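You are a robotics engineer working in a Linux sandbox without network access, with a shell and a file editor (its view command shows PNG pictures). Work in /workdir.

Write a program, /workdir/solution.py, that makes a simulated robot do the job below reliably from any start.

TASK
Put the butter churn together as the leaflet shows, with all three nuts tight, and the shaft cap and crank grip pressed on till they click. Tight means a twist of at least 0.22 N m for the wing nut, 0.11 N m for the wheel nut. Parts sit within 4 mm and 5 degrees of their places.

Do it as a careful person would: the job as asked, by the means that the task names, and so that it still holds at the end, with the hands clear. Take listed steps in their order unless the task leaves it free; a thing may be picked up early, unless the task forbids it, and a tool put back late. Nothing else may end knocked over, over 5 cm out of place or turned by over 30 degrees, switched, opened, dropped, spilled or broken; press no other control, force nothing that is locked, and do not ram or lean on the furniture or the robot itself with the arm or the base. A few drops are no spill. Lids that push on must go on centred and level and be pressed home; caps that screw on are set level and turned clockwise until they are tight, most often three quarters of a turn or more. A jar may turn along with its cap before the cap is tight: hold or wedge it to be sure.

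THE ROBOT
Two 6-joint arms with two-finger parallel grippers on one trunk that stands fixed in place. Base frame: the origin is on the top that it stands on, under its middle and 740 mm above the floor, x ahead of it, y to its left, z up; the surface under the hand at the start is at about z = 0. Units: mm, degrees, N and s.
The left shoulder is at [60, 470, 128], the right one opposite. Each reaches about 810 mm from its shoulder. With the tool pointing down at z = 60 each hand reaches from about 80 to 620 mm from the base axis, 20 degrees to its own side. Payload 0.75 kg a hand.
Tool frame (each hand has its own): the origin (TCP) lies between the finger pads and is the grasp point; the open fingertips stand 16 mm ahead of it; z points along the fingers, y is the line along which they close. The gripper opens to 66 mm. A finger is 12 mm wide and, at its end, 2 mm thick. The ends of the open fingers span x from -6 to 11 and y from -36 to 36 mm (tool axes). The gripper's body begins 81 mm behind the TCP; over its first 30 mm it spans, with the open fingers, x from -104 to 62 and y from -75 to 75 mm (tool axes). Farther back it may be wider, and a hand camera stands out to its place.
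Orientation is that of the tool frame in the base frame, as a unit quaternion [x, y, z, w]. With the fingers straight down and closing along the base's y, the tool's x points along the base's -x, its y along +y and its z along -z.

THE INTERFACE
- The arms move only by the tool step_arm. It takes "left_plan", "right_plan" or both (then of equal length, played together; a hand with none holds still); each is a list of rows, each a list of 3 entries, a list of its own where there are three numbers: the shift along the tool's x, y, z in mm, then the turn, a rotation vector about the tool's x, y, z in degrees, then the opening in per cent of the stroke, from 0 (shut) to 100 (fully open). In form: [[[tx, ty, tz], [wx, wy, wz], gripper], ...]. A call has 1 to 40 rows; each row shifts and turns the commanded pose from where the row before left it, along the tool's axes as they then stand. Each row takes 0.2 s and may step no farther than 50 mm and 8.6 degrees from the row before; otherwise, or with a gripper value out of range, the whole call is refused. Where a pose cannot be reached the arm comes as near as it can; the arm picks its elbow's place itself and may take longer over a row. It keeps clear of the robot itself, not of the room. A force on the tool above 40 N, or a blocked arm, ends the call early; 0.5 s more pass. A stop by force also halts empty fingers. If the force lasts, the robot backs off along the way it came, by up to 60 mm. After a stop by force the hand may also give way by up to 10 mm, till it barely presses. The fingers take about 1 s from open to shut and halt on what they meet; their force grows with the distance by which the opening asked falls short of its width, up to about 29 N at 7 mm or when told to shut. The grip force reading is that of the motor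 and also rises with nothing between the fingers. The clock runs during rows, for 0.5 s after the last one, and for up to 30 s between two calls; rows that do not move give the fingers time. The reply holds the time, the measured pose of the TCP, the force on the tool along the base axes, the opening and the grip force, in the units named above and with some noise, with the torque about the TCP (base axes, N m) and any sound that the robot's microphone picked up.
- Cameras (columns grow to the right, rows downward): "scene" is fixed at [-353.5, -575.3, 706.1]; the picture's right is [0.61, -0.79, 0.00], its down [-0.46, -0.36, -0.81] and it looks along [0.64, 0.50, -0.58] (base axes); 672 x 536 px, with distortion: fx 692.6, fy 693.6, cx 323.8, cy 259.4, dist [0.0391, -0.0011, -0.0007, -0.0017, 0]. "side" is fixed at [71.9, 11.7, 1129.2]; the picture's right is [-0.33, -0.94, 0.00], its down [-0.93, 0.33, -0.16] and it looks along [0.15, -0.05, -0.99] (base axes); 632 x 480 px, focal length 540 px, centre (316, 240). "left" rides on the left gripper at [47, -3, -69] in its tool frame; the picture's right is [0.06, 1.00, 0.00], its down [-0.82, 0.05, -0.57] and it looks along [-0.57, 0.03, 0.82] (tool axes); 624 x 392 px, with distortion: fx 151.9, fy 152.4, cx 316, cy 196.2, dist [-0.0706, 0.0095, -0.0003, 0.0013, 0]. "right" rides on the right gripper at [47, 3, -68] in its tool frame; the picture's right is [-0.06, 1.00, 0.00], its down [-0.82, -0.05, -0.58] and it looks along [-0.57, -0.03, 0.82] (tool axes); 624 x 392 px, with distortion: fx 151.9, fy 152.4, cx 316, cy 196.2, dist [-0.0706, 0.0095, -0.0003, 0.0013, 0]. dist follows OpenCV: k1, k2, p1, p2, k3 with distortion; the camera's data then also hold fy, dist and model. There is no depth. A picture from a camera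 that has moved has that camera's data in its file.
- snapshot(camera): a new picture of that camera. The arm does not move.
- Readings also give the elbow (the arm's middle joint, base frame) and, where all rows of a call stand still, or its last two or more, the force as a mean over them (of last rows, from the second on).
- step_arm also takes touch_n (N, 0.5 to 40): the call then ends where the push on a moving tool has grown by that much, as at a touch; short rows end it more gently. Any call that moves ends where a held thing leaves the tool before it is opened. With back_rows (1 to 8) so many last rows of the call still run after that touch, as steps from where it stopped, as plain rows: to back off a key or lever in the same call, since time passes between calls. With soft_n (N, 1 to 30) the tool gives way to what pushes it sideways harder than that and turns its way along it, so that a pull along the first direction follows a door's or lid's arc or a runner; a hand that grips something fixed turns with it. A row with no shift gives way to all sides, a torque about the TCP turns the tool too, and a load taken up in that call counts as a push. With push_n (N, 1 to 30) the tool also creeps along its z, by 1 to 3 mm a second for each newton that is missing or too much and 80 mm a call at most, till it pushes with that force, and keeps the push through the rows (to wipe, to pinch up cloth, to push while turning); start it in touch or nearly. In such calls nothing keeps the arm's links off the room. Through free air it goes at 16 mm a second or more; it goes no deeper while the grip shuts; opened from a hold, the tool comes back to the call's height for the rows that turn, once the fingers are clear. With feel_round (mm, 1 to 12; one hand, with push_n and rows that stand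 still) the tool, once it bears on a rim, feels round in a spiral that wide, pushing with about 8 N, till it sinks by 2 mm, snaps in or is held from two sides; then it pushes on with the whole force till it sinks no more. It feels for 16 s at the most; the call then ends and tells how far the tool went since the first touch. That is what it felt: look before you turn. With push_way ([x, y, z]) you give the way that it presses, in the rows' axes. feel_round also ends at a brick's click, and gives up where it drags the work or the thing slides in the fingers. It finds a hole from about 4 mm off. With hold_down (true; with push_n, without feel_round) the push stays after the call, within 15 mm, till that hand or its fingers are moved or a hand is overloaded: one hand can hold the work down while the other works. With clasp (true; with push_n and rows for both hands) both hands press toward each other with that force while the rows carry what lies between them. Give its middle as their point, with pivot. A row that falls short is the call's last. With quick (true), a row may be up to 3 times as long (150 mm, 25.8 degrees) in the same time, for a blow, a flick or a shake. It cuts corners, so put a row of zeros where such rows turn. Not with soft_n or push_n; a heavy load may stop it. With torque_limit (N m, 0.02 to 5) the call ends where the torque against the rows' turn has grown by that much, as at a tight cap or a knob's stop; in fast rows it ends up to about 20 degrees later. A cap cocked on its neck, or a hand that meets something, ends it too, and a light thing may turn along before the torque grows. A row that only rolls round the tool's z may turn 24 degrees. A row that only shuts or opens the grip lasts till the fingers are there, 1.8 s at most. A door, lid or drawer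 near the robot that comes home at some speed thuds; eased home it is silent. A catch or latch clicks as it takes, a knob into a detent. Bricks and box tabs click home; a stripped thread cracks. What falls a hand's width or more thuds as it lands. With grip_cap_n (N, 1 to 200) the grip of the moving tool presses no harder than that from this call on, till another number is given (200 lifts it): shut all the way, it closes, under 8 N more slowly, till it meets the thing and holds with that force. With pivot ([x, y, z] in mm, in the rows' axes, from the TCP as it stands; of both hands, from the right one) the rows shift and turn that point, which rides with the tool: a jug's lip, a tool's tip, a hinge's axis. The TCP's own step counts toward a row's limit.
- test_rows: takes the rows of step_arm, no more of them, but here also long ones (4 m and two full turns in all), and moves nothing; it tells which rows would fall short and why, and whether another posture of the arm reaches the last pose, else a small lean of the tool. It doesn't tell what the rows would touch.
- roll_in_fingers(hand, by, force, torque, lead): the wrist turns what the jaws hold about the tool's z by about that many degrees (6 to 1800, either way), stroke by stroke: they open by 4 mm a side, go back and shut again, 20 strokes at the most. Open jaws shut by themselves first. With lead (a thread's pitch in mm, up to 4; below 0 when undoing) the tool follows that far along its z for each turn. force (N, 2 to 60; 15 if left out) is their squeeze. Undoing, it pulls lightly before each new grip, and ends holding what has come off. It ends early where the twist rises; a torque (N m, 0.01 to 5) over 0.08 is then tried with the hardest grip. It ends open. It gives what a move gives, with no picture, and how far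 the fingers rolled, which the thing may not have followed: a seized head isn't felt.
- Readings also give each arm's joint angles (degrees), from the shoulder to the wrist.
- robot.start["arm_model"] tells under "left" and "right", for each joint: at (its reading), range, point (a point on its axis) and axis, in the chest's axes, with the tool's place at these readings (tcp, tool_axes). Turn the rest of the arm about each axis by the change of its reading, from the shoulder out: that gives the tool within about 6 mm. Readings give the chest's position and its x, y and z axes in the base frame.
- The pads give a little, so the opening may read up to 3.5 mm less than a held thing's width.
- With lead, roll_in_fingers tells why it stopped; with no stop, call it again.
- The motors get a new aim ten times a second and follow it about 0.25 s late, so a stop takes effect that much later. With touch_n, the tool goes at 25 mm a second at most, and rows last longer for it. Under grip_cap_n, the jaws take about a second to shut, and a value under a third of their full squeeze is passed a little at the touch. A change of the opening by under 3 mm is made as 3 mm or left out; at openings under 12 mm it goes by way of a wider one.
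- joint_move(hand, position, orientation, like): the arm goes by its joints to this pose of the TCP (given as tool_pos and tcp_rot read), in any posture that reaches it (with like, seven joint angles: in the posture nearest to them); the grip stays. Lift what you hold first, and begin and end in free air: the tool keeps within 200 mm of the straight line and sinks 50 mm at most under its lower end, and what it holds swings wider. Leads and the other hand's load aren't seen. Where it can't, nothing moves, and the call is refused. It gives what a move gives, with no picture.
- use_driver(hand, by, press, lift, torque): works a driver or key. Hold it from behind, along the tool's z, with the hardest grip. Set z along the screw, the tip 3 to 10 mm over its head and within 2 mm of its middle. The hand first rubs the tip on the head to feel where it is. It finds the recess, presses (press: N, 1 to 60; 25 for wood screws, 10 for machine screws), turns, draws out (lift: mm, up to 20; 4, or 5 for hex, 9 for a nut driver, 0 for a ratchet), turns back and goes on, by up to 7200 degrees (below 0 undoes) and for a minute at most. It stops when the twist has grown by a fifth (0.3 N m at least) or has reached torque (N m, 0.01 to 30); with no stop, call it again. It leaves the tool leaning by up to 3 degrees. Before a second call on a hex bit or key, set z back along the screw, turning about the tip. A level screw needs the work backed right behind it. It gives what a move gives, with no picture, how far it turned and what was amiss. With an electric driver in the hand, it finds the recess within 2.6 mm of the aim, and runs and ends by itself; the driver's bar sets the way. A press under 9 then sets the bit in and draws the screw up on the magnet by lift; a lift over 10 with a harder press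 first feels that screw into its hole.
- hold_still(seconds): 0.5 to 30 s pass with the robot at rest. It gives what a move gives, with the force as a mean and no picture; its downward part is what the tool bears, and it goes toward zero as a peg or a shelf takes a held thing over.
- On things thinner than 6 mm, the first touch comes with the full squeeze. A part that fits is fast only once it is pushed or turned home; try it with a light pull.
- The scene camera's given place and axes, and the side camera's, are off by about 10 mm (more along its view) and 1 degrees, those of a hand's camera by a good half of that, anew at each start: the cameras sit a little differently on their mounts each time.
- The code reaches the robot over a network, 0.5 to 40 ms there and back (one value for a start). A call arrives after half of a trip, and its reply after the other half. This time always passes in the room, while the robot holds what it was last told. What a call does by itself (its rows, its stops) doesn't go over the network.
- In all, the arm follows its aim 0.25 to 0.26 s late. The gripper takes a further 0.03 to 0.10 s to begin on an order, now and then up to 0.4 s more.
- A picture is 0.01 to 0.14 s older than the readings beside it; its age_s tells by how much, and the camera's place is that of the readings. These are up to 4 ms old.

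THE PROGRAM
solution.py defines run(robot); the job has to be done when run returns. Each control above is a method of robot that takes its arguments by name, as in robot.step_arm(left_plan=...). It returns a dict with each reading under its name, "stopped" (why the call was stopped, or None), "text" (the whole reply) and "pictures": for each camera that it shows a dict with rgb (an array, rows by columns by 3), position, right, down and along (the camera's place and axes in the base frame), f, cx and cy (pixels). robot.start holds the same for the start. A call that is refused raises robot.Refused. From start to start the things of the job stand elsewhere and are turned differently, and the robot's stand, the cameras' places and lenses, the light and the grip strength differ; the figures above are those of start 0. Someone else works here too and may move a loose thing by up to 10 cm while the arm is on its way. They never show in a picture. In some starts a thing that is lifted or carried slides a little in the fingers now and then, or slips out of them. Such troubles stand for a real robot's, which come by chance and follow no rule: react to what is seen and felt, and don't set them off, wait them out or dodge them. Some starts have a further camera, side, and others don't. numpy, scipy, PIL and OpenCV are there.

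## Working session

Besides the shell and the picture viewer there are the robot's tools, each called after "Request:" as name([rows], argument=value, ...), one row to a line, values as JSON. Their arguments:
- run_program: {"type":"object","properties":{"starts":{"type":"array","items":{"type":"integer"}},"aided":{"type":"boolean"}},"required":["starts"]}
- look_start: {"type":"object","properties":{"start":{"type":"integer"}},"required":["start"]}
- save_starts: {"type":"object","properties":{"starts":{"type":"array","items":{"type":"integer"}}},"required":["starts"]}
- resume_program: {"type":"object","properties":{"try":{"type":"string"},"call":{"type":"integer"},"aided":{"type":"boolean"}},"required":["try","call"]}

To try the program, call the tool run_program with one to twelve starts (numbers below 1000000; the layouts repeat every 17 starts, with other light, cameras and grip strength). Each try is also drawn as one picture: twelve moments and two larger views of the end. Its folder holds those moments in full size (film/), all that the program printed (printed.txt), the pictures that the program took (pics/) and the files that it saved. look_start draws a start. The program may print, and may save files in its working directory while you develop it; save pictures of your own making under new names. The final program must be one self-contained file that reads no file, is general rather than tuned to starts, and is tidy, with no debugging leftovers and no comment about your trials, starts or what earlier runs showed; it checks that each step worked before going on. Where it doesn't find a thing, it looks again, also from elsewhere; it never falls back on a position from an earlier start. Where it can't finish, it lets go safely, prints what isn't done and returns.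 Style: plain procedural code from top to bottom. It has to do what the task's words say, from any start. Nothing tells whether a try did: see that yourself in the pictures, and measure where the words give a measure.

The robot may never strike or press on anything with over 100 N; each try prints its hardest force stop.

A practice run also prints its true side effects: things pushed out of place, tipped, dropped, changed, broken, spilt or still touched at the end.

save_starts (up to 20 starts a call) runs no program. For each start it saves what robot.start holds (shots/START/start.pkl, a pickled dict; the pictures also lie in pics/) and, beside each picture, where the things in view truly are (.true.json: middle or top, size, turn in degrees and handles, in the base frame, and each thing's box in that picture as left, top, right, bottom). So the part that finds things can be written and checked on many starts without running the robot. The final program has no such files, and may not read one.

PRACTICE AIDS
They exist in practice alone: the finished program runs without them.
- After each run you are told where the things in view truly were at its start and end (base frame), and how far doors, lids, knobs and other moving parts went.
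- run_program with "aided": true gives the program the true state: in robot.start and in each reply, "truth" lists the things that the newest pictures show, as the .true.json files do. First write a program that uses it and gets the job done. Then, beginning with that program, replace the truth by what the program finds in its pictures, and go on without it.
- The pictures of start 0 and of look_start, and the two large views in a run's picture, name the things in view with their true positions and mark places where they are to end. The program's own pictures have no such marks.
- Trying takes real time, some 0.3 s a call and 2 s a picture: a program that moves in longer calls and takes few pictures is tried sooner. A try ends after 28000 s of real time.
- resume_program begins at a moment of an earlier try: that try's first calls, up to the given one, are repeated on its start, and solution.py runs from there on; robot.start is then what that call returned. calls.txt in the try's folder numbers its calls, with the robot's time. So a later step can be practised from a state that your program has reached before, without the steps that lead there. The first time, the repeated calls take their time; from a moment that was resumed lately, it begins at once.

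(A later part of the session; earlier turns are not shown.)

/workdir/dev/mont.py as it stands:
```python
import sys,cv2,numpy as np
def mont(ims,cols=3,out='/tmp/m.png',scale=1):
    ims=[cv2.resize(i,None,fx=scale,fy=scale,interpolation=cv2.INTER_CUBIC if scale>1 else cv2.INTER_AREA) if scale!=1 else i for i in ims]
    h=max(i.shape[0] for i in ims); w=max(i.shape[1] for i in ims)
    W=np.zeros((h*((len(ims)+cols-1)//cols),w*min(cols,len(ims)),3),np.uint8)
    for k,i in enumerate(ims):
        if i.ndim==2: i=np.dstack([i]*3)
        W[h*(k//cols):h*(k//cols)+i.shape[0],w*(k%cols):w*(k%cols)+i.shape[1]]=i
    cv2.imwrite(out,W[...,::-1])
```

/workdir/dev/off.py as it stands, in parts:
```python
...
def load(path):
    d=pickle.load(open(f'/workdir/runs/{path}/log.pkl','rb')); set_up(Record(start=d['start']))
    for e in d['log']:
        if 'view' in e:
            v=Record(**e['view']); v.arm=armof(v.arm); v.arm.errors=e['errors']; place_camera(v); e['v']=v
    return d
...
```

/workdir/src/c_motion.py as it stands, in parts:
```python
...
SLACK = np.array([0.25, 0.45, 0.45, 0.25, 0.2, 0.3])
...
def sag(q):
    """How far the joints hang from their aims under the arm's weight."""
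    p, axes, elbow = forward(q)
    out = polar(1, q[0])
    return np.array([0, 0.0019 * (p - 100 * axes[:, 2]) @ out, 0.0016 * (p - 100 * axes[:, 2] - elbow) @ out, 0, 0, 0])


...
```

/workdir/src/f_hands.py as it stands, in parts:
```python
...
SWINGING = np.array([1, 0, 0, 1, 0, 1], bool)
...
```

View /workdir/runs/040_start36/film.png

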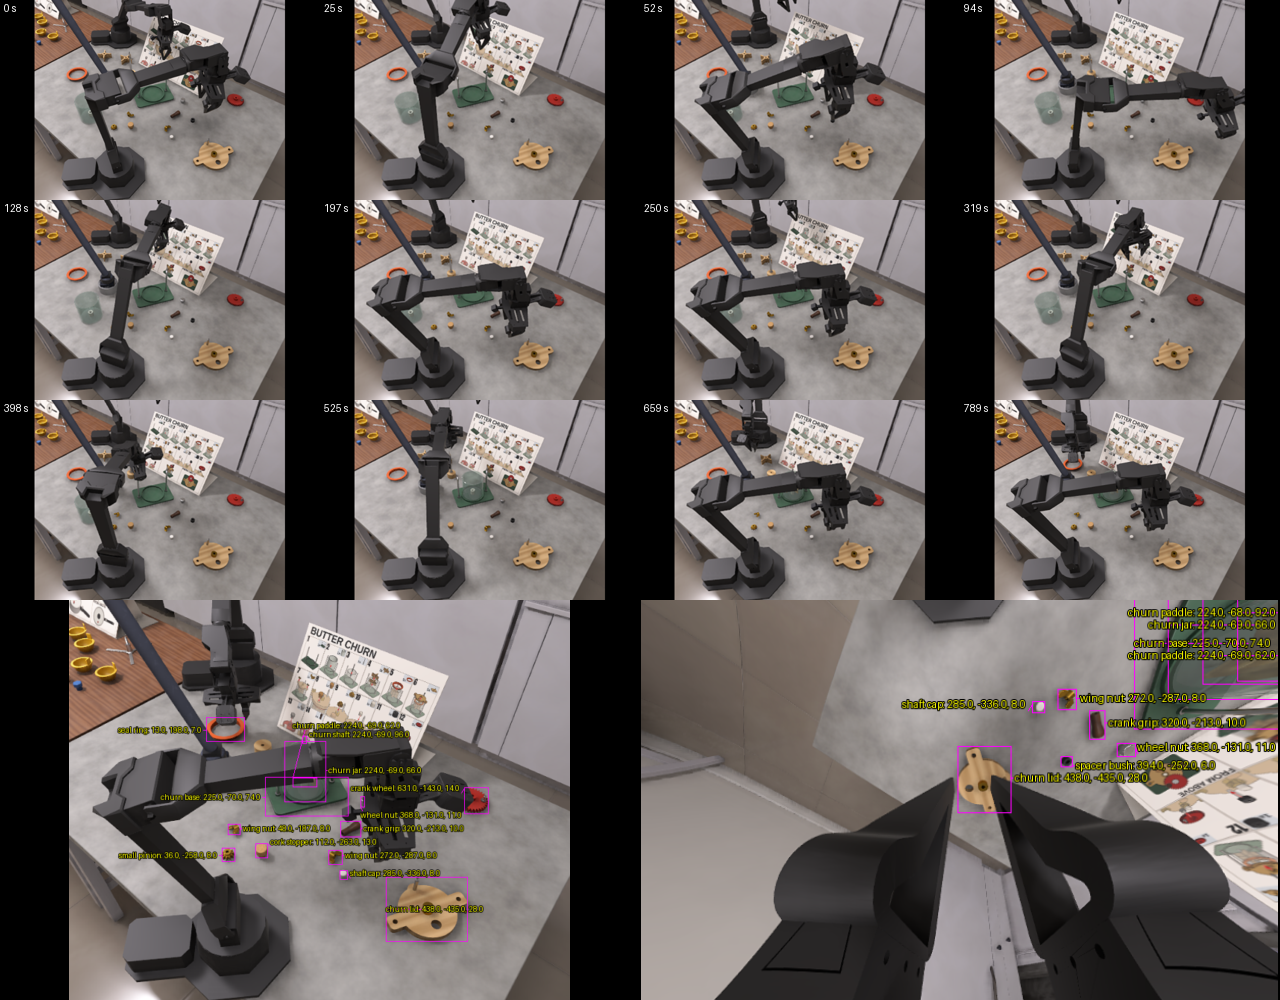

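```bash
cd /workdir; python3 - <<'E'
exec(open('/workdir/dev/off.py').read())
for s in (35,43,40):
    o=pickle.load(open(f'runs/041_start{s}/o.pkl','rb'))
    print('##',s)
    for e in o:
        if e['var']==1:
            L=np.array([r[0]-r[1] for r in e['rec']+e['des'][:0]]+[r[0]-r[1] for f in o if f['var']==2 and f['r']==e['r'] and f['z']==e['z'] for r in f['rec']])
            sg=np.where(SWINGING,1,np.sign(e['nat']))
            print(e['r'],e['z'],int(sg[1]),(L.mean(0)+sag(e['goal'])+SLACK*sg),L.std(0))
E
```

```text
## 35
330 190 -1 [ 0.22 -0.1   0.01  0.22  0.2   0.1 ] [0.15 0.1  0.12 0.09 0.17 0.2 ]
380 200 -1 [ 0.27  0.05 -0.01  0.19  0.18 -0.06] [0.11 0.08 0.18 0.11 0.19 0.2 ]
420 200 -1 [ 0.18  0.06 -0.14  0.28  0.38 -0.07] [0.09 0.11 0.29 0.09 0.33 0.1 ]
470 195 1 [ 0.16 -0.5  -0.05  0.27  0.38 -0.21] [0.1  0.12 0.18 0.09 0.15 0.16]
520 190 1 [ 0.29 -0.35 -0.48  0.18  0.6  -0.16] [0.03 0.16 0.42 0.06 0.23 0.09]
400 40 -1 [ 0.25  0.15 -0.25  0.24  0.57 -0.27] [0.11 0.17 0.2  0.08 0.2  0.21]
540 40 1 [ 0.35 -0.71  0.1   0.08  0.26 -0.04] [0.1  0.29 0.53 0.12 0.33 0.14]
330 45 -1 [ 0.56 -0.05 -0.15  0.09  0.6   0.13] [0.1  0.11 0.16 0.09 0.08 0.11]
## 43
330 190 -1 [ 0.05  0.07 -0.23  0.3   0.14 -0.01] [0.1  0.09 0.12 0.08 0.15 0.18]
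380 200 -1 [ 0.07  0.08 -0.34  0.32  0.3  -0.06] [0.04 0.18 0.26 0.08 0.24 0.11]
420 200 -1 [-0.13  0.19 -0.54  0.47  0.42 -0.08] [0.06 0.12 0.18 0.08 0.18 0.12]
470 195 1 [-0.21 -0.12 -0.86  0.5   0.58  0.09] [0.09 0.14 0.24 0.1  0.19 0.11]
520 190 1 [-0.3   0.1  -1.56  0.56  0.93  0.11] [0.09 0.22 0.5  0.13 0.28 0.15]
400 40 -1 [-0.42  0.38 -0.95  0.62  0.6  -0.02] [0.12 0.13 0.2  0.1  0.3  0.18]
540 40 1 [-0.61  0.45 -2.58  0.64  1.37  0.08] [0.07 0.3  0.64 0.12 0.4  0.16]
330 45 -1 [-0.76  0.19 -0.96  0.65  0.69 -0.17] [0.05 0.16 0.2  0.12 0.17 0.09]
## 40
330 190 -1 [ 0.03 -0.1   0.08  0.23  0.06  0.01] [0.12 0.15 0.16 0.08 0.14 0.15]
380 200 -1 [ 0.08 -0.23  0.39  0.22 -0.   -0.1 ] [0.1  0.17 0.28 0.11 0.21 0.11]
420 200 -1 [-0.07 -0.15  0.11  0.33  0.37 -0.28] [0.11 0.16 0.32 0.1  0.31 0.09]
470 195 1 [ 0.03 -0.34 -0.35  0.2   0.65 -0.12] [0.06 0.17 0.28 0.08 0.23 0.1 ]
520 190 1 [ 0.08 -0.09 -1.29  0.21  1.14 -0.22] [0.08 0.2  0.37 0.18 0.23 0.09]
400 40 -1 [ 0.01  0.29 -0.62  0.37  0.76 -0.19] [0.15 0.12 0.25 0.12 0.22 0.15]
540 40 1 [ 0.03 -0.11 -1.3   0.21  1.06 -0.2 ] [0.09 0.38 0.71 0.11 0.44 0.09]
330 45 -1 [-0.13  0.13 -0.74  0.01  1.04 -0.57] [0.07 0.12 0.17 0.06 0.14 0.19]
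```

```bash
cd /workdir; for f in runs/0{38,39,40}*/notes.txt; do grep "=====\|entered\|felt\|after feel\| down " $f | grep -v "set down" | awk '/=====/{printf "\n%s %s:",$4,$5; next} {sub(/^[0-9]*\|[0-9]* /,""); gsub(/\] \[.*/,"]"); gsub(/ +/," "); printf " %s",substr($0,1,40)}' | grep "entered"; done | sort | cut -c1-200
```

```text
the cap: entered [-0.53 -0.59 -2.56] entered [-0.22 -0.05 -2.76] felt stopped in row 3 (left hand): it sa after feeling [ 4.39 -2.09 -9.36] down [ 4.14 -1.99 -2.86]
the cork: entered [-1.91 -0.25 0.11] entered [-2.28 1.56 -7.65] down [-2.24 2.2 -0.77]
the grip: entered [ 0.19 -0.5 -8.55] down [0.08 0.08 0.4 ]
the jar: entered [ 0.21 -1.05 -2.64] entered [ 0.07 -1.37 -4.48] down [ 0.16 -1.94 -0.52]
the jar: entered [ 0.44 -0.23 -4.1 ] down [ 0.74 -0.4 -0.07]
the jar: entered [ 0.57 -2.27 -2.12] entered [ 0.12 -2.15 -1.85] felt None after feeling [ 1.45 -3.28 -5.5 ] down [ 1.43 -4.19 -0.2 ]
the jar: entered [ 0.61 0.68 -4.31] down [1.31 1.45 0.22]
the jar: entered [ 0.69 -0.51 -4.01] down [ 1.82 -1.81 1.44]
the jar: entered [ 0.71 -2.77 -0.57] entered [-0.27 -0.77 -5.15] down [-0.11 -1.28 -0.29]
the jar: entered [ 0.76 0.96 -3.34] down [ 1.14 1.32 -0.25]
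the jar: entered [ 1.1 -0.5 -5.54] down [ 1.12 -1.07 -0.32]
the jar: entered [-0.22 -1.18 -5.76] down [ 0.39 -2.19 -0.66]
the jar: entered [-1.46 -1.53 -5.27] down [-1.15 -2.2 0.21]
the lid: entered [ -0.85 -1.16 -20.32] down [-0.05 0.56 8.76]
the lid: entered [ 1.06 -0.13 -6.58] down [ 0.84 1.51 19.22]
the lid: entered [-0.42 -0.41 -4.93] down [ 2.33 -9.81 22.63] entered [-0.26 -1.48 -8.12] down [-4.44 -4.95 22.21]
the lid: entered [-0.47 -0.81 -4.76] down [ 3.24 -6.35 23.41]
the lid: entered [-1.34 0.58 -6. ] down [ 1.41 -0.24 -0.09]
the paddle: entered [ 0.14 -0.12 -7.12] down [-1.19 -1.09 24.53]
the paddle: entered [ 0.14 0.28 -8.8 ] down [-1.25 -1.67 19.37]
the paddle: entered [ 0.18 -0.85 -9.27] down [-0.01 -1.88 23.64]
the paddle: entered [ 0.28 -0.59 -10.38] down [ 0.19 -0.31 19.75]
the paddle: entered [ 0.41 0.83 -9.06] down [-3.05 0.2 55.32]
the paddle: entered [ 1.24 0.23 -8.3 ] down [ 0.3 0.26 46.31]
the paddle: entered [-0.03 -1.92 -5.41] down [-5.69 -7.47 61.14]
the paddle: entered [-0.17 0.45 -9.86] down [-1.32 0.77 58.39]
the paddle: entered [-0.39 -0.04 -6.7 ] down [ 0.78 -0.87 52.52]
the paddle: entered [-0.53 -0.54 -0.28] entered [ 0.24 -0.28 -6.94] down [ 9.97 -10.95 86.4 ]
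the paddle: entered [-0.58 0.42 -6.7 ] down [-2.32 -3.13 38.88]
the paddle: entered [-0.72 0.89 -0.1 ] entered [-0.44 -1.35 -0.25] felt stopped in row 3 (left hand): it sa after feeling [ 0.68 -2.82 -6.54] down [ 6.31 -7.34 59.66]
the paddle: entered [-0.97 1.13 -6.8 ] down [ 7.56 -10.93 89.39]
the paddle: entered [-0.99 -0.56 -7.44] down [-3.24 -3.56 24.89]
the paddle: entered [-1.04 0.32 -9.62] down [-1.27 -0.84 20.37]
the pinion: entered [-1.56 -0.25 -7.14] down [-1.16 -0.7 16.12]
the seal: entered [ 0.2 -0.7 0.61] entered [ 0.35 0.17 -4.24] down [0.38 0.24 0.22]
the seal: entered [ 0.28 -0.7 -4.94] down [ 0.29 -0.77 -0.48]
the seal: entered [-0.12 0.26 -5.57] down [-0.07 0.26 -0.29]
the seal: entered [-0.13 -0.94 -3.27] down [ 0.14 -0.21 -0.39]
the seal: entered [-0.15 -1.03 -8.99] down [-0.05 -1.6 -0.29]
the seal: entered [-48.92 138.26 -29.51] down [-52.6 149.03 -9.43]
the shaft: entered [ 0.01 -3.65 -0.8 ] entered [-1.78 -0.44 -6.79] down [-1.12 -1.5 -1.44]
the shaft: entered [ 0.07 0.95 -2.83] entered [-0.21 0.5 -3.76] down [0.93 4.26 0.87]
the shaft: entered [ 0.18 -0.87 -5.66] down [ 0.24 -1.41 -0.17]
the shaft: entered [ 0.68 -0.62 -5.79] down [ 0.53 -0.37 1.49]
the shaft: entered [ 0.76 0.41 -4.24] down [ 0.75 2.08 -0.41]
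the shaft: entered [-0.07 0.1 -4.94] down [ 0.36 -1.3 1.88]
the shaft: entered [-0.23 0.8 -4.85] down [ 0.95 -1.82 0.38]
the shaft: entered [-0.47 0.41 -6.6 ] down [ 0.55 -1.64 0.19]
the shaft: entered [-0.74 0.74 -5.57] down [-1.4 -0.1 1.52]
the spacer: entered [ 1.29 -0.44 -15.86] down [ 1.86 -0.99 2.02]
the wheel: entered [ 0.39 -0. -6.22] down [ 0.39 -0. 5.78]
the wheel: entered [ 0.83 -0.78 -9.03] down [ 1.68 -1.38 0.01]
the wing: entered [ 0.35 -0.01 -4.4 ] down [ 0.35 -0.01 7.6 ]
the wing: entered [-1.86 0.04 -4.46] down [-1.86 0.04 7.54]
the wing: entered [-2.22 -1.21 -4.83] down [-2.22 -1.21 7.17]
```

```bash
cd /workdir; wc -l src/*.py; cat build.sh; cat src/a_core.py src/b_calib.py
```

```text
   215 src/a_core.py
   107 src/b_calib.py
   249 src/c_motion.py
   169 src/d_shapes.py
   148 src/e_fit.py
   117 src/f_hands.py
   327 src/g_handle.py
   196 src/h_seat.py
   152 src/i_screw.py
   111 src/j_survey.py
   262 src/k_find.py
   138 src/l_base.py
   180 src/m_steps.py
  2371 total
#!/bin/bash
# ./build.sh            -> final;  ./build.sh dev/main.py [run tag] -> dev build (optionally with an embedded checkpoint)
cd /workdir
if [ -z "$1" ]; then cat src/*.py > solution.py; else
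cat src/[a-y]_*.py dev/log.py $1 > solution.py
if [ -n "$2" ]; then python3 - "$2" "$3" >> solution.py <<'P'
import sys,zlib,base64,pickle,glob
f=glob.glob('/workdir/runs/%s*/cp_%s.pkl'%(sys.argv[1],sys.argv[2]))[0]; b=open(f,'rb').read()
print('\nSTATE=%r'%base64.b64encode(zlib.compress(b)))
print('resume',f.split('/')[-2],'call',pickle.loads(b)[0],file=sys.stderr)
P
else echo "STATE=None" >> solution.py; fi; fi
python3 -c "import ast;ast.parse(open('/workdir/solution.py').read())"
"""Assembles the butter churn in the order of its leaflet, with the two hand cameras as the only eyes."""
import re
from types import SimpleNamespace as Record

import cv2
import numpy as np
from scipy import ndimage
from scipy.optimize import least_squares, linear_sum_assignment
from scipy.spatial.transform import Rotation

HANDS = ("left", "right")
UP = np.array([0.0, 0.0, 1.0])
DEG = np.pi / 180
world = Record()


class Trouble(Exception):
    """A step did not go as it should."""


# ---------------------------------------------------------------- geometry

def rot(vector):
    """Rotation matrix of a rotation vector in degrees."""
    return cv2.Rodrigues(np.array(vector, float) * DEG)[0]


def rot_x(a):
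    c, s = np.cos(a * DEG), np.sin(a * DEG)
    return np.array([[1, 0, 0], [0, c, -s], [0, s, c]])


def rot_y(a):
    c, s = np.cos(a * DEG), np.sin(a * DEG)
    return np.array([[c, 0, s], [0, 1, 0], [-s, 0, c]])


def rot_z(a):
    c, s = np.cos(a * DEG), np.sin(a * DEG)
    return np.array([[c, -s, 0], [s, c, 0], [0, 0, 1]])


def rot_vector(matrix):
    return Rotation.from_matrix(matrix).as_rotvec() / DEG


def norm(v):
    return np.linalg.norm(v, axis=-1)


def bearing(v):
    return np.arctan2(v[1], v[0]) / DEG


def wrap(angle, period=360):
    return (angle + period / 2) % period - period / 2


def polar(radius, angle, z=0.0):
    return np.array([radius * np.cos(angle * DEG), radius * np.sin(angle * DEG), z])


def at_height(p, z):
    return np.array([p[0], p[1], z], float)


def facing(yaw, pitch=0.0):
    """Tool axes with the fingers down, the camera looking toward yaw, and the fingers swung that way by pitch."""
    return rot_z(yaw) @ rot_y(180 - pitch)


# ---------------------------------------------------------------- the arms

UPPER_ARM = np.array([59.55, 0.0, 300.0])
FOREARM, WRIST = 300.0, 199.8
PAD = 3.5  # the middle of the finger pads lies this far along the tool's x
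FLANGE = rot_y(90)
JOINT_LOW = np.array([-168, -70, -74, -120, 14, -165])
JOINT_HIGH = np.array([168, 66, 80, 120, 121, 165])


def forward(q):
    """TCP, tool axes and elbow, from the shoulder, at six joint angles."""
    upper = rot_z(q[0]) @ rot_y(q[1])
    fore = upper @ rot_y(q[2])
    tool = fore @ rot_x(q[3]) @ rot_y(q[4]) @ rot_x(q[5]) @ FLANGE
    elbow = upper @ UPPER_ARM
    return elbow + FOREARM * fore[:, 0] + WRIST * tool[:, 2], tool, elbow


def inverse(p, axes):
    """Joint angles for a TCP given from the shoulder; the elbow is straight where it is out of reach."""
    w = p - WRIST * axes[:, 2]
    d, a, bend = norm(w), norm(UPPER_ARM), np.arctan2(UPPER_ARM[0], UPPER_ARM[2]) / DEG
    at_shoulder = np.arccos(np.clip((a * a + d * d - FOREARM ** 2) / (2 * a * d), -1, 1)) / DEG
    at_elbow = np.arccos(np.clip((a * a + FOREARM ** 2 - d * d) / (2 * a * FOREARM), -1, 1)) / DEG
    q = [bearing(w), np.arctan2(norm(w[:2]), w[2]) / DEG - at_shoulder - bend, 90 - at_elbow + bend]
    m = (rot_z(q[0]) @ rot_y(q[1] + q[2])).T @ axes @ FLANGE.T
    wrist = [np.arctan2(m[1, 0], -m[2, 0]), np.arccos(np.clip(m[0, 0], -1, 1)), np.arctan2(m[0, 1], m[0, 2])]
    return np.r_[q, np.array(wrist) / DEG]


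def true_pose(arm, q, errors=None):
    """Where the tool really is. errors: joint zeros, shift and tilt of the shoulder, turn and shift of the camera."""
    e = arm.errors if errors is None else errors
    p, axes, _ = forward(q + e[:6])
    tilt = rot([e[9], e[10], 0])
    return arm.shoulder + e[6:9] + tilt @ p, tilt @ axes


def joints_for(arm, p, axes):
    """The joint readings at which the tool really has this pose."""
    e = arm.errors
    tilt = rot([e[9], e[10], 0])
    return inverse(tilt.T @ (p - arm.shoulder - e[6:9]), tilt.T @ axes) - e[:6]


def take_readings(reply):
    world.reply = reply
    world.clicks += bool(re.search(r"heard:.*(snap|click)", reply["text"]))
    for arm in world.arms:
        arm.read = np.array(reply[arm.name + "_tool_pos"]) - arm.shoulder
        arm.q = inverse(arm.read, Rotation.from_quat(reply[arm.name + "_tcp_rot"]).as_matrix())
        arm.p, arm.axes = true_pose(arm, arm.q)
        arm.opening = reply[arm.name + "_opening"]
        arm.force = np.array(reply[arm.name + "_contact_force"])


def set_up(robot):
    world.robot, world.arms, world.clicks = robot, [], 0
    start = robot.start
    for name in HANDS:
        shoulder = np.array(start["chest position"]) + start["arm_model"][name]["point"][1]
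        world.arms.append(Record(name=name, shoulder=shoulder, errors=np.zeros(17), grip=66.0, held=None,
                                 aim_known=False, settled=(np.zeros(6), np.zeros(6))))
    take_readings(start)
    for arm in world.arms:
        arm.aim = arm.q.copy()
        camera, axes = start["pictures"][arm.name], forward(arm.q)[1]
        arm.mount_axes = axes.T @ picture_axes(camera)
        arm.mount = axes.T @ (np.array(camera["position"]) - arm.shoulder - arm.read)


# ---------------------------------------------------------------- cameras

def picture_axes(camera):
    u, _, v = np.linalg.svd(np.array([camera["right"], camera["down"], camera["along"]], float).T)
    return u @ v


def place_camera(view, errors=None):
    """Camera position and axes of a view under its arm's calibration."""
    arm = view.arm
    e = arm.errors if errors is None else errors
    view.p, view.axes = true_pose(arm, view.q, e)
    view.eye = view.p + view.axes @ (arm.mount + e[14:17])
    view.frame = view.axes @ rot(e[11:14]) @ arm.mount_axes


def make_view(arm, camera):
    axes = picture_axes(camera) @ arm.mount_axes.T
    q = inverse(np.array(camera["position"]) - axes @ arm.mount - arm.shoulder, axes)
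    matrix = np.array([[camera["f"], 0, camera["cx"]], [0, camera.get("fy", camera["f"]), camera["cy"]], [0, 0, 1]])
    view = Record(arm=arm, q=q, rgb=camera["rgb"], matrix=matrix, dist=np.array(camera.get("dist", [0] * 5), float),
                  opening=arm.opening)
    place_camera(view)
    return view


def look(arm):
    return make_view(arm, world.robot.snapshot(camera=arm.name)["pictures"][arm.name])


def project(view, points):
    """Pixels of points; those beside or behind the camera come out far off the picture."""
    c = (points - view.eye) @ view.frame
    depth = np.maximum(c[..., 2], 0.28 * norm(c[..., :2]) + 1e-6)
    x, y = c[..., 0] / depth, c[..., 1] / depth
    k1, k2, p1, p2, k3 = view.dist
    r = x * x + y * y
    u = view.matrix[0, 0] * (x * k + 2 * p1 * x * y + p2 * (r + 2 * x * x)) + view.matrix[0, 2]
    v = view.matrix[1, 1] * (y * k + p1 * (r + 2 * y * y) + 2 * p2 * x * y) + view.matrix[1, 2]
    return np.stack([u, v], -1)


def camera_rays(view, pixels):
    flat = cv2.undistortPointsIter(np.array(pixels, float).reshape(-1, 1, 2), view.matrix, view.dist, None, None,
                                   (cv2.TERM_CRITERIA_COUNT, 40, 0)).reshape(-1, 2)
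    return np.c_[flat, np.ones(len(flat))]


def on_level(view, rays, z=0.0):
    """Where rays of the camera meet the level z."""
    d = rays @ view.frame.T
    return view.eye + d * ((z - view.eye[2]) / d[:, 2:])


def sample(image, pixels, outside=0):
    """An image's values at an array of pixels."""
    flat = pixels.reshape(-1, 2).astype(np.float32)
    grid = np.zeros((-(-len(flat) // 512) * 512, 2), np.float32)
    grid[:len(flat)] = flat
    values = cv2.remap(image, grid.reshape(-1, 512, 2), None, cv2.INTER_LINEAR, borderValue=(outside,) * 4)
    return values.reshape(len(grid), -1)[:len(flat)].reshape(pixels.shape[:-1] + image.shape[2:])


def blur(image, sigma):
    return cv2.GaussianBlur(image, (0, 0), sigma)


def masked_blur(image, mask, sigma):
    return blur(image * mask, sigma) / (blur(mask, sigma) + 1e-4)


# ---------------------------------------------------------------- calibration on the grain of the table

CELL = 2.5
MAP_CORNER = np.array([-420.0, -760.0])
MAP = np.dstack(np.meshgrid(np.arange(MAP_CORNER[0], 800, CELL), np.arange(MAP_CORNER[1], 760, CELL), [0.0],
                            indexing="ij")).astype(np.float32)
ERROR_SPREAD = np.r_[3, 1, 2, 3, 3, 3, 2, 2, 2, 0.3, 0.3, 0.35, 0.35, 0.35, 6, 6, 6]


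def map_pixels(points):
    return (points[..., 1::-1] - MAP_CORNER[::-1]) / CELL


def find_table(view):
    """Marks the pixels that show bare table, and measures the table's colour."""
    logs = np.log(blur(view.rgb.astype(np.float32), 1.0) + 4)
    light = logs.mean(2)
    hue = logs - light[..., None]
    slope = np.hypot(cv2.Sobel(light, cv2.CV_32F, 1, 0), cv2.Sobel(light, cv2.CV_32F, 0, 1)) / 8
    spots = MAP[::4, ::4].reshape(-1, 3)
    spots = spots[(norm(spots - view.eye) < 1.5 * view.eye[2] + 60) & (norm(spots - [300, 0, 0]) < 560)]
    pixels = project(view, spots)
    pixels = pixels[sample(slope, pixels, 1) < 0.02]
    if len(pixels) < 20:
        pixels = np.argwhere(slope < 0.02)[::7, ::-1]
    lights, hues = sample(light, pixels), sample(hue, pixels)
    plain = (lights > np.percentile(lights, 85) - 0.7) & (norm(hues) < np.percentile(norm(hues), 25) + 0.15)
    if not plain.any():
        plain[:] = True
    view.table_light, view.table_hue = np.median(lights[plain]), np.median(hues[plain], 0)
    bare = (abs(light - view.table_light) < 0.6) & (norm(hue - view.table_hue) < 0.06) & (slope < 0.024)
    view.bare = cv2.morphologyEx(bare.astype(np.uint8), cv2.MORPH_OPEN, np.ones((5, 5), np.uint8))


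def table_grain(view):
    """The fine pattern of the table as the view shows it, laid out on the map, and where it is known."""
    pixels = project(view, MAP)
    pixels[norm(MAP - view.eye) > 2.2 * view.eye[2]] = -9
    known = cv2.erode(view.bare, np.ones((5, 5), np.uint8)).astype(np.float32)
    known = (sample(known, pixels) > 0.99).astype(np.float32)
    light = sample(np.log(view.rgb.astype(np.float32).mean(2) + 4), pixels)
    grain = masked_blur(light, known, 0.9) - masked_blur(light, known, 4.5)
    return np.clip(grain, -0.04, 0.04) * known, known


def match_grain(first, second, reach, half=12):
    """Pairs of table points, as two views place them, that show the same patch of grain."""
    (a, a_known), (b, b_known) = first, second
    size, edge = 2 * half + 1, half + reach
    shared = cv2.blur(a_known * b_known, (size, size))[edge:-edge:half + 4, edge:-edge:half + 4]
    pairs = []
    for i, j in np.argwhere(shared > 0.7) * (half + 4) + edge:
        inner, outer = np.s_[i - half:i + half + 1, j - half:j + half + 1], np.s_[i - edge:i + edge + 1, j - edge:j + edge + 1]
        sums = [cv2.matchTemplate(u, v, cv2.TM_CCORR) for u, v in (
            (b[outer], a[inner]), (b[outer] ** 2, a_known[inner]), (b_known[outer], a[inner] ** 2))]
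        score = sums[0] / np.sqrt(np.maximum(sums[1], 2e-3) * np.maximum(sums[2], 2e-3))
        u, v = np.unravel_index(score.argmax(), score.shape)
        if score[u, v] > 0.55 and 0 < u < 2 * reach and 0 < v < 2 * reach:
            pairs.append([[i, j], [i + u - reach + peak_offset(score[u - 1:u + 2, v]),
                                   j + v - reach + peak_offset(score[u, v - 1:v + 2])]])
    pairs = np.array(pairs, float).reshape(-1, 2, 2) * CELL + MAP_CORNER
    return np.concatenate([pairs, np.zeros((len(pairs), 2, 1))], 2)


def peak_offset(three):
    return 0.5 * (three[0] - three[2]) / np.minimum(three[0] + three[2] - 2 * three[1], -1e-9)


def calibrate(views, rounds):
    """Finds both arms' errors from the table patches that several views share; gives the median misfit in mm."""
    for reach, partners in rounds:
        grains = [table_grain(view) for view in views]
        coarse = np.array([known[::6, ::6].ravel() for _, known in grains])
        overlap = coarse @ coarse.T
        couples = set()
        for i, view in enumerate(views):
            own = [j for j in np.argsort(-overlap[i]) if j != i and views[j].arm is view.arm]
            other = [j for j in np.argsort(-overlap[i]) if views[j].arm is not view.arm]
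            couples |= {(min(i, j), max(i, j)) for j in own[:2 * partners:2] + other[:partners // 2]}
        links = []
        for i, j in sorted(couples):
            pairs = match_grain(grains[i], grains[j], reach)
            if len(pairs) > 3:
                links.append([(views[k], camera_rays(views[k], project(views[k], pairs[:, n])))
                              for n, k in enumerate((i, j))])
        if len(links) < len(views) / 2:
            raise Trouble("the table shows too little grain to calibrate on")

        def misfit(x):
            for view in views:
                place_camera(view, x[:17] if view.arm is world.arms[0] else x[17:])
            gaps = [on_level(*one) - on_level(*two) for one, two in links]
            return np.concatenate(gaps)[:, :2]

        spread = np.tile(ERROR_SPREAD, 2)
        x = np.concatenate([arm.errors for arm in world.arms])
        for scale in (reach, reach / 2, reach / 4, reach / 4):
            weight = 1 / np.sqrt(1 + (norm(misfit(x))[:, None] / scale) ** 2) / 2
            x = least_squares(lambda y: np.r_[(weight * misfit(y)).ravel(), y / spread], x, max_nfev=3).x
        gap = np.median(norm(misfit(x)))
        for arm, errors in zip(world.arms, (x[:17], x[17:])):
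            arm.errors = errors
    for arm in world.arms:
        arm.p, arm.axes = true_pose(arm, arm.q)
    return gap
```

```bash
cd /workdir; cat src/c_motion.py
```

```text
# ---------------------------------------------------------------- keeping clear

def rod(a, b, radius, spacing=None):
    """Balls (x, y, z, radius) along a line."""
    a, b = np.array(a, float), np.array(b, float)
    steps = int(norm(b - a) / (spacing or max(radius, 6))) + 2
    return np.c_[np.linspace(a, b, steps), np.full(steps, radius)]


def hoop(radius, z, thickness, centre=(0, 0)):
    """Balls round a level circle."""
    a = np.linspace(0, 2 * np.pi, int(2 * np.pi * radius / max(1.3 * thickness, 7)) + 3)[:-1]
    return np.c_[centre[0] + radius * np.cos(a), centre[1] + radius * np.sin(a), 0 * a + z, 0 * a + thickness]


def moved(balls, p, axes):
    return np.c_[balls[:, :3] @ axes.T + p, balls[:, 3]]


TRUNK = np.vstack([rod((-10, 0, 60), (-175, 0, 570), 34), hoop(30, 20, 28, (-10, 0)), hoop(20, 65, 28, (-10, 0))])


def arm_balls(arm):
    elbow = arm.shoulder + forward(arm.q)[2]
    wrist = arm.p - WRIST * arm.axes[:, 2]
    hand = np.vstack([rod((-70, 0, -115), (25, 0, -105), 50), rod((0, -45, -95), (0, 45, -95), 42),
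                      rod((0, -30, 0), (0, 30, 0), 20), rod((0, -35, -45), (0, 35, -45), 32)])
    return np.vstack([rod(arm.shoulder, elbow, 50), rod(elbow, wrist, 45), rod(wrist, wrist + 90 * arm.axes[:, 2], 45),
                      moved(hand, arm.p, arm.axes)])


def fixtures():
    balls = [TRUNK, world.leaflet_balls]
    for arm in world.arms:
        foot = arm.shoulder[:2]
        balls += [hoop(85, -5, 25, foot), hoop(40, 45, 40, foot), rod((*foot, 80), (*foot, 140), 60)]
    return np.vstack(balls)


def things(but=None):
    """The fixtures and all parts that lie about or are fitted, as balls."""
    skipped = [getattr(but, "stands_for", but)] + [arm.held for arm in world.arms]
    return np.vstack([fixtures()] + [moved(part.shape.balls, part.p, part.axes) for part in world.parts
                                     if part.found and not any(part is other for other in skipped)])


def obstacles(arm):
    """Everything that this arm must not touch, as balls."""
    return np.vstack([things()] + [arm_balls(other) for other in world.arms if other is not arm])


def box_gap(points, low, high):
    d = np.maximum(np.array(low) - points, points - np.array(high))
    return norm(np.maximum(d, 0)) + np.minimum(d.max(1), 0)


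def line_gap(points, a, b):
    t = np.clip((points - a) @ (b - a) / ((b - a) @ (b - a)), 0, 1)
    return norm(points - a - t[:, None] * (b - a))


def hand_gap(local, opening):
    """Distance of points, given in tool axes, from the hand."""
    x, y, z = local.T
    back = np.clip(16 - z, 0, 97)
    sides = np.c_[(abs(x - PAD) - 5 - 0.25 * back), np.maximum(opening / 2 - abs(y), 0.92 * (abs(y) - opening / 2 - 3 - 0.42 * back)),
                  np.maximum(z - 16, -81 - z)]
    fingers = norm(np.maximum(sides, 0)) + np.minimum(sides.max(1), 0)
    return np.minimum.reduce([fingers, box_gap(local, (-35, -75, -115), (35, 75, -81)),
                              box_gap(local, (-106, -40, -160), (35, 40, -81)),
                              box_gap(local, (30, -16, -110), (66, 16, -52)),
                              box_gap(local, (-45, -45, -235), (45, 45, -110))])


def clearance(arm, q, balls, opening=None, load=None):
    """The least distance of arm, hand and load (balls in tool axes) from the obstacles; of the hand's body from the table."""
    p, axes = true_pose(arm, q)
    elbow, wrist = arm.shoulder + forward(q)[2], p - WRIST * axes[:, 2]
    tall = balls[(balls[:, 2] > 150) & (norm(balls[:, :2] - arm.shoulder[:2]) > 100)]
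    links = np.minimum(line_gap(tall[:, :3], arm.shoulder, elbow) - 50, line_gap(tall[:, :3], elbow, wrist) - 42) - tall[:, 3]
    near = balls[norm(balls[:, :3] - (p + wrist) / 2) < 300]
    local = (near[:, :3] - p) @ axes
    corners = np.array([[35, 75, -81], [35, -75, -81], [-35, 75, -81], [-35, -75, -81], [-106, 40, -81], [-106, -40, -81],
                        [66, 16, -52], [66, -16, -52]])
    gaps = [links, hand_gap(local, arm.grip if opening is None else opening) - near[:, 3], corners @ axes[2] + p[2]]
    if load is not None:
        gaps.append((norm(local[:, None] - load[:, :3]) - near[:, 3:] - load[:, 3]).ravel())
    return np.concatenate(gaps).min()


def within_reach(arm, p, axes, stretch=596, spare=0):
    q = joints_for(arm, p, axes)
    return (230 - 10 * spare < norm(p - WRIST * axes[:, 2] - arm.shoulder) < stretch
            and (q > JOINT_LOW - spare).all() and (q < JOINT_HIGH + spare).all())


def load_balls(arm):
    return None if arm.held is None else moved(arm.held.shape.balls, arm.held.in_hand, arm.held.in_hand_axes)


# ---------------------------------------------------------------- moving

STIFFNESS = np.array([43, 265, 227, 10, 37, 10.4]) * DEG
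SLACK = np.array([0.25, 0.45, 0.45, 0.25, 0.2, 0.3])
CRUISE = 45  # the least height of hand and load on their way


def sag(q):
    """How far the joints hang from their aims under the arm's weight."""
    p, axes, elbow = forward(q)
    out = polar(1, q[0])
    return np.array([0, 0.0019 * (p - 100 * axes[:, 2]) @ out, 0.0016 * (p - 100 * axes[:, 2] - elbow) @ out, 0, 0, 0])


def percent(opening):
    return float(np.clip(opening / 0.66, 0, 100))


def rows_through(arm, aims, step=40.0):
    """Rows that take the arm's aim through these joint angles."""
    rows, last = [], arm.aim
    p0, axes0, _ = forward(last)
    for aim in aims:
        p1, axes1, _ = forward(aim)
        count = max(norm(p1 - p0) / step, norm(rot_vector(axes0.T @ axes1)) / 7.5, abs(aim - last).max() / 9)
        count = max(int(np.ceil(count * 1.1 - 0.1)), 1)
        for q in np.linspace(last, aim, count + 1)[1:]:
            p1, axes1, _ = forward(q)
            rows.append([(axes0.T @ (p1 - p0)).tolist(), rot_vector(axes0.T @ axes1).tolist(), percent(arm.grip)])
            p0, axes0 = p1, axes1
        last = aim
    return rows


def drive(arm, aims, step=40.0, still=0, **options):
    """Takes the arm's aim through these joint angles; gives the reason if it was stopped."""
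    rows = rows_through(arm, aims, step) + [[[0, 0, 0], [0, 0, 0], percent(arm.grip)]] * still
    for first in range(0, len(rows), 40):
        take_readings(world.robot.step_arm(**{arm.name + "_plan": rows[first:first + 40]}, **options))
        if world.reply["stopped"]:
            arm.aim, arm.aim_known = arm.q.copy(), False
            note('STOPPED', arm.name, world.reply["stopped"], arm.p, arm.force)
            check_hold(arm)
            return world.reply["stopped"]
    if len(aims):
        arm.aim = np.array(aims[-1])
    check_hold(arm)
    return None


def check_hold(arm):
    """Notices when the held part has left the fingers."""
    part = arm.held
    if part and arm.grip == 0 and (arm.opening < 0.5 * part.width - 2 or re.search("left the|leaves|slip", world.reply["stopped"] or "")):
        note('SLIP', part.name, arm.opening, arm.p)
        part.p = at_height(arm.p + arm.axes @ part.in_hand, 0)
        arm.held, part.found = None, False
        raise Trouble("the %s has slipped out of the fingers" % part.name)


def reset_aim(arm):
    """Makes the arm's aim known again, if it stands in free air; a stop leaves it known only roughly."""
    aim = arm.q - sag(arm.q)
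    p, axes, _ = forward(aim)
    try:
        take_readings(world.robot.joint_move(hand=arm.name, position=(p + arm.shoulder).tolist(),
                                             orientation=Rotation.from_matrix(axes).as_quat().tolist(),
                                             like=world.reply[arm.name + "_joint angles"]))
    except world.robot.Refused as refusal:
        note('REFUSED', refusal)
        return
    arm.aim, arm.aim_known = aim, not world.reply["stopped"]


def set_fingers(arm, opening, **options):
    arm.grip = opening
    return drive(arm, [], still=2, **options)


def line_of(arm, p0, axes0, p1, axes1, spacing=15.0):
    """Joint angles along a straight line of the tool."""
    turn = rot_vector(axes0.T @ axes1)
    count = int(max(norm(p1 - p0) / spacing, norm(turn) / 7)) + 1
    return [joints_for(arm, p0 + t * (p1 - p0), axes0 @ rot(t * turn)) for t in np.linspace(0, 1, count + 1)[1:]]


def follow(arm, path, step=40.0, still=1, **options):
    """Moves the arm through these joint angles, with its sag and its joints' friction allowed for."""
    aims, last = [], arm.q
    for q in path:
        aims.append(q - sag(q) + SLACK * np.clip((q - last) / 0.15, -1, 1))
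        last = q
    return drive(arm, aims, step, still, **options)


def raised(arm, q, z):
    """The way from a pose straight up to height z, drawn in toward the shoulder where the reach ends."""
    p, axes = true_pose(arm, q)
    path = []
    for level in np.linspace(p[2], z, int(max(z - p[2], 0) / 35) + 2)[1:] if z > p[2] + 1 else ():
        wrist = at_height(p, level) - WRIST * axes[:, 2] - arm.shoulder
        room = np.sqrt(max(592 ** 2 - wrist[2] ** 2, 1))
        path.append(joints_for(arm, at_height(p, level) - polar(max(norm(wrist[:2]) - room, 0), bearing(wrist)), axes))
    return path


def route(arm, start, goal, margin=14):
    """The lowest clear way between two sets of joint angles, or None."""
    balls, load = obstacles(arm), load_balls(arm)
    ends = [(true_pose(arm, q)[0], clearance(arm, q, balls, load=load)) for q in (start, goal)]
    lowest = min(p[2] for p, _ in ends)

    def clear(q):
        p, axes = true_pose(arm, q)
        need = min([margin] + [min(gap - 2.5 + 0.3 * norm(p - end), max(gap, 0) - 2.5 + 0.1 * norm(p - end))
                               for end, gap in ends])
        bottom = p[2] - 22 if load is None else min(p[2] - 22, (load[:, :3] @ axes[2] - load[:, 3]).min() + p[2])
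        return (clearance(arm, q, balls, load=load) > need and (q > JOINT_LOW - 4).all() and (q < JOINT_HIGH + 4).all()
                and (bottom > min(CRUISE, 18 + 0.3 * min(norm((p - end)[:2]) for end, _ in ends)) or min(norm((p - end)[:2]) for end, _ in ends) < 8))

    for drawn_in in (False, True):
        for z in (0, *np.arange(lowest + 30, 400, 35)):
            corners = [start] + raised(arm, start, z)
            down = raised(arm, goal, z)[::-1] + [goal]
            if drawn_in:
                tucked = inverse(polar(270, 0, max(z, 200) - arm.shoulder[2]), facing(0))
                corners += [np.r_[corners[-1][0], tucked[1:5], corners[-1][5]], np.r_[down[0][0], tucked[1:5], down[0][5]]]
            corners += down
            path = []
            for a, b in zip(corners, corners[1:]):
                count = int(max(norm(forward(a)[0] - forward(b)[0]) / 34, abs(a - b).max() / 6)) + 1
                path += list(np.linspace(a, b, count + 1)[1:])
            if all(clear(q) for q in path[::2]) and all(clear(q) for q in path[1::2]):
                return path
    return None


def travel(arm, p, axes):
    """Goes to a pose round the obstacles."""
    goal = joints_for(arm, p, axes)
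    path = route(arm, arm.q, goal) or route(arm, arm.q, goal, margin=7)
    if path is None:
        raise Trouble("no clear way for the %s arm" % arm.name)
    stopped = follow(arm, path, 45)
    note('travelled', arm.name, arm.q - goal)
    if stopped:
        raise Trouble(stopped)
```

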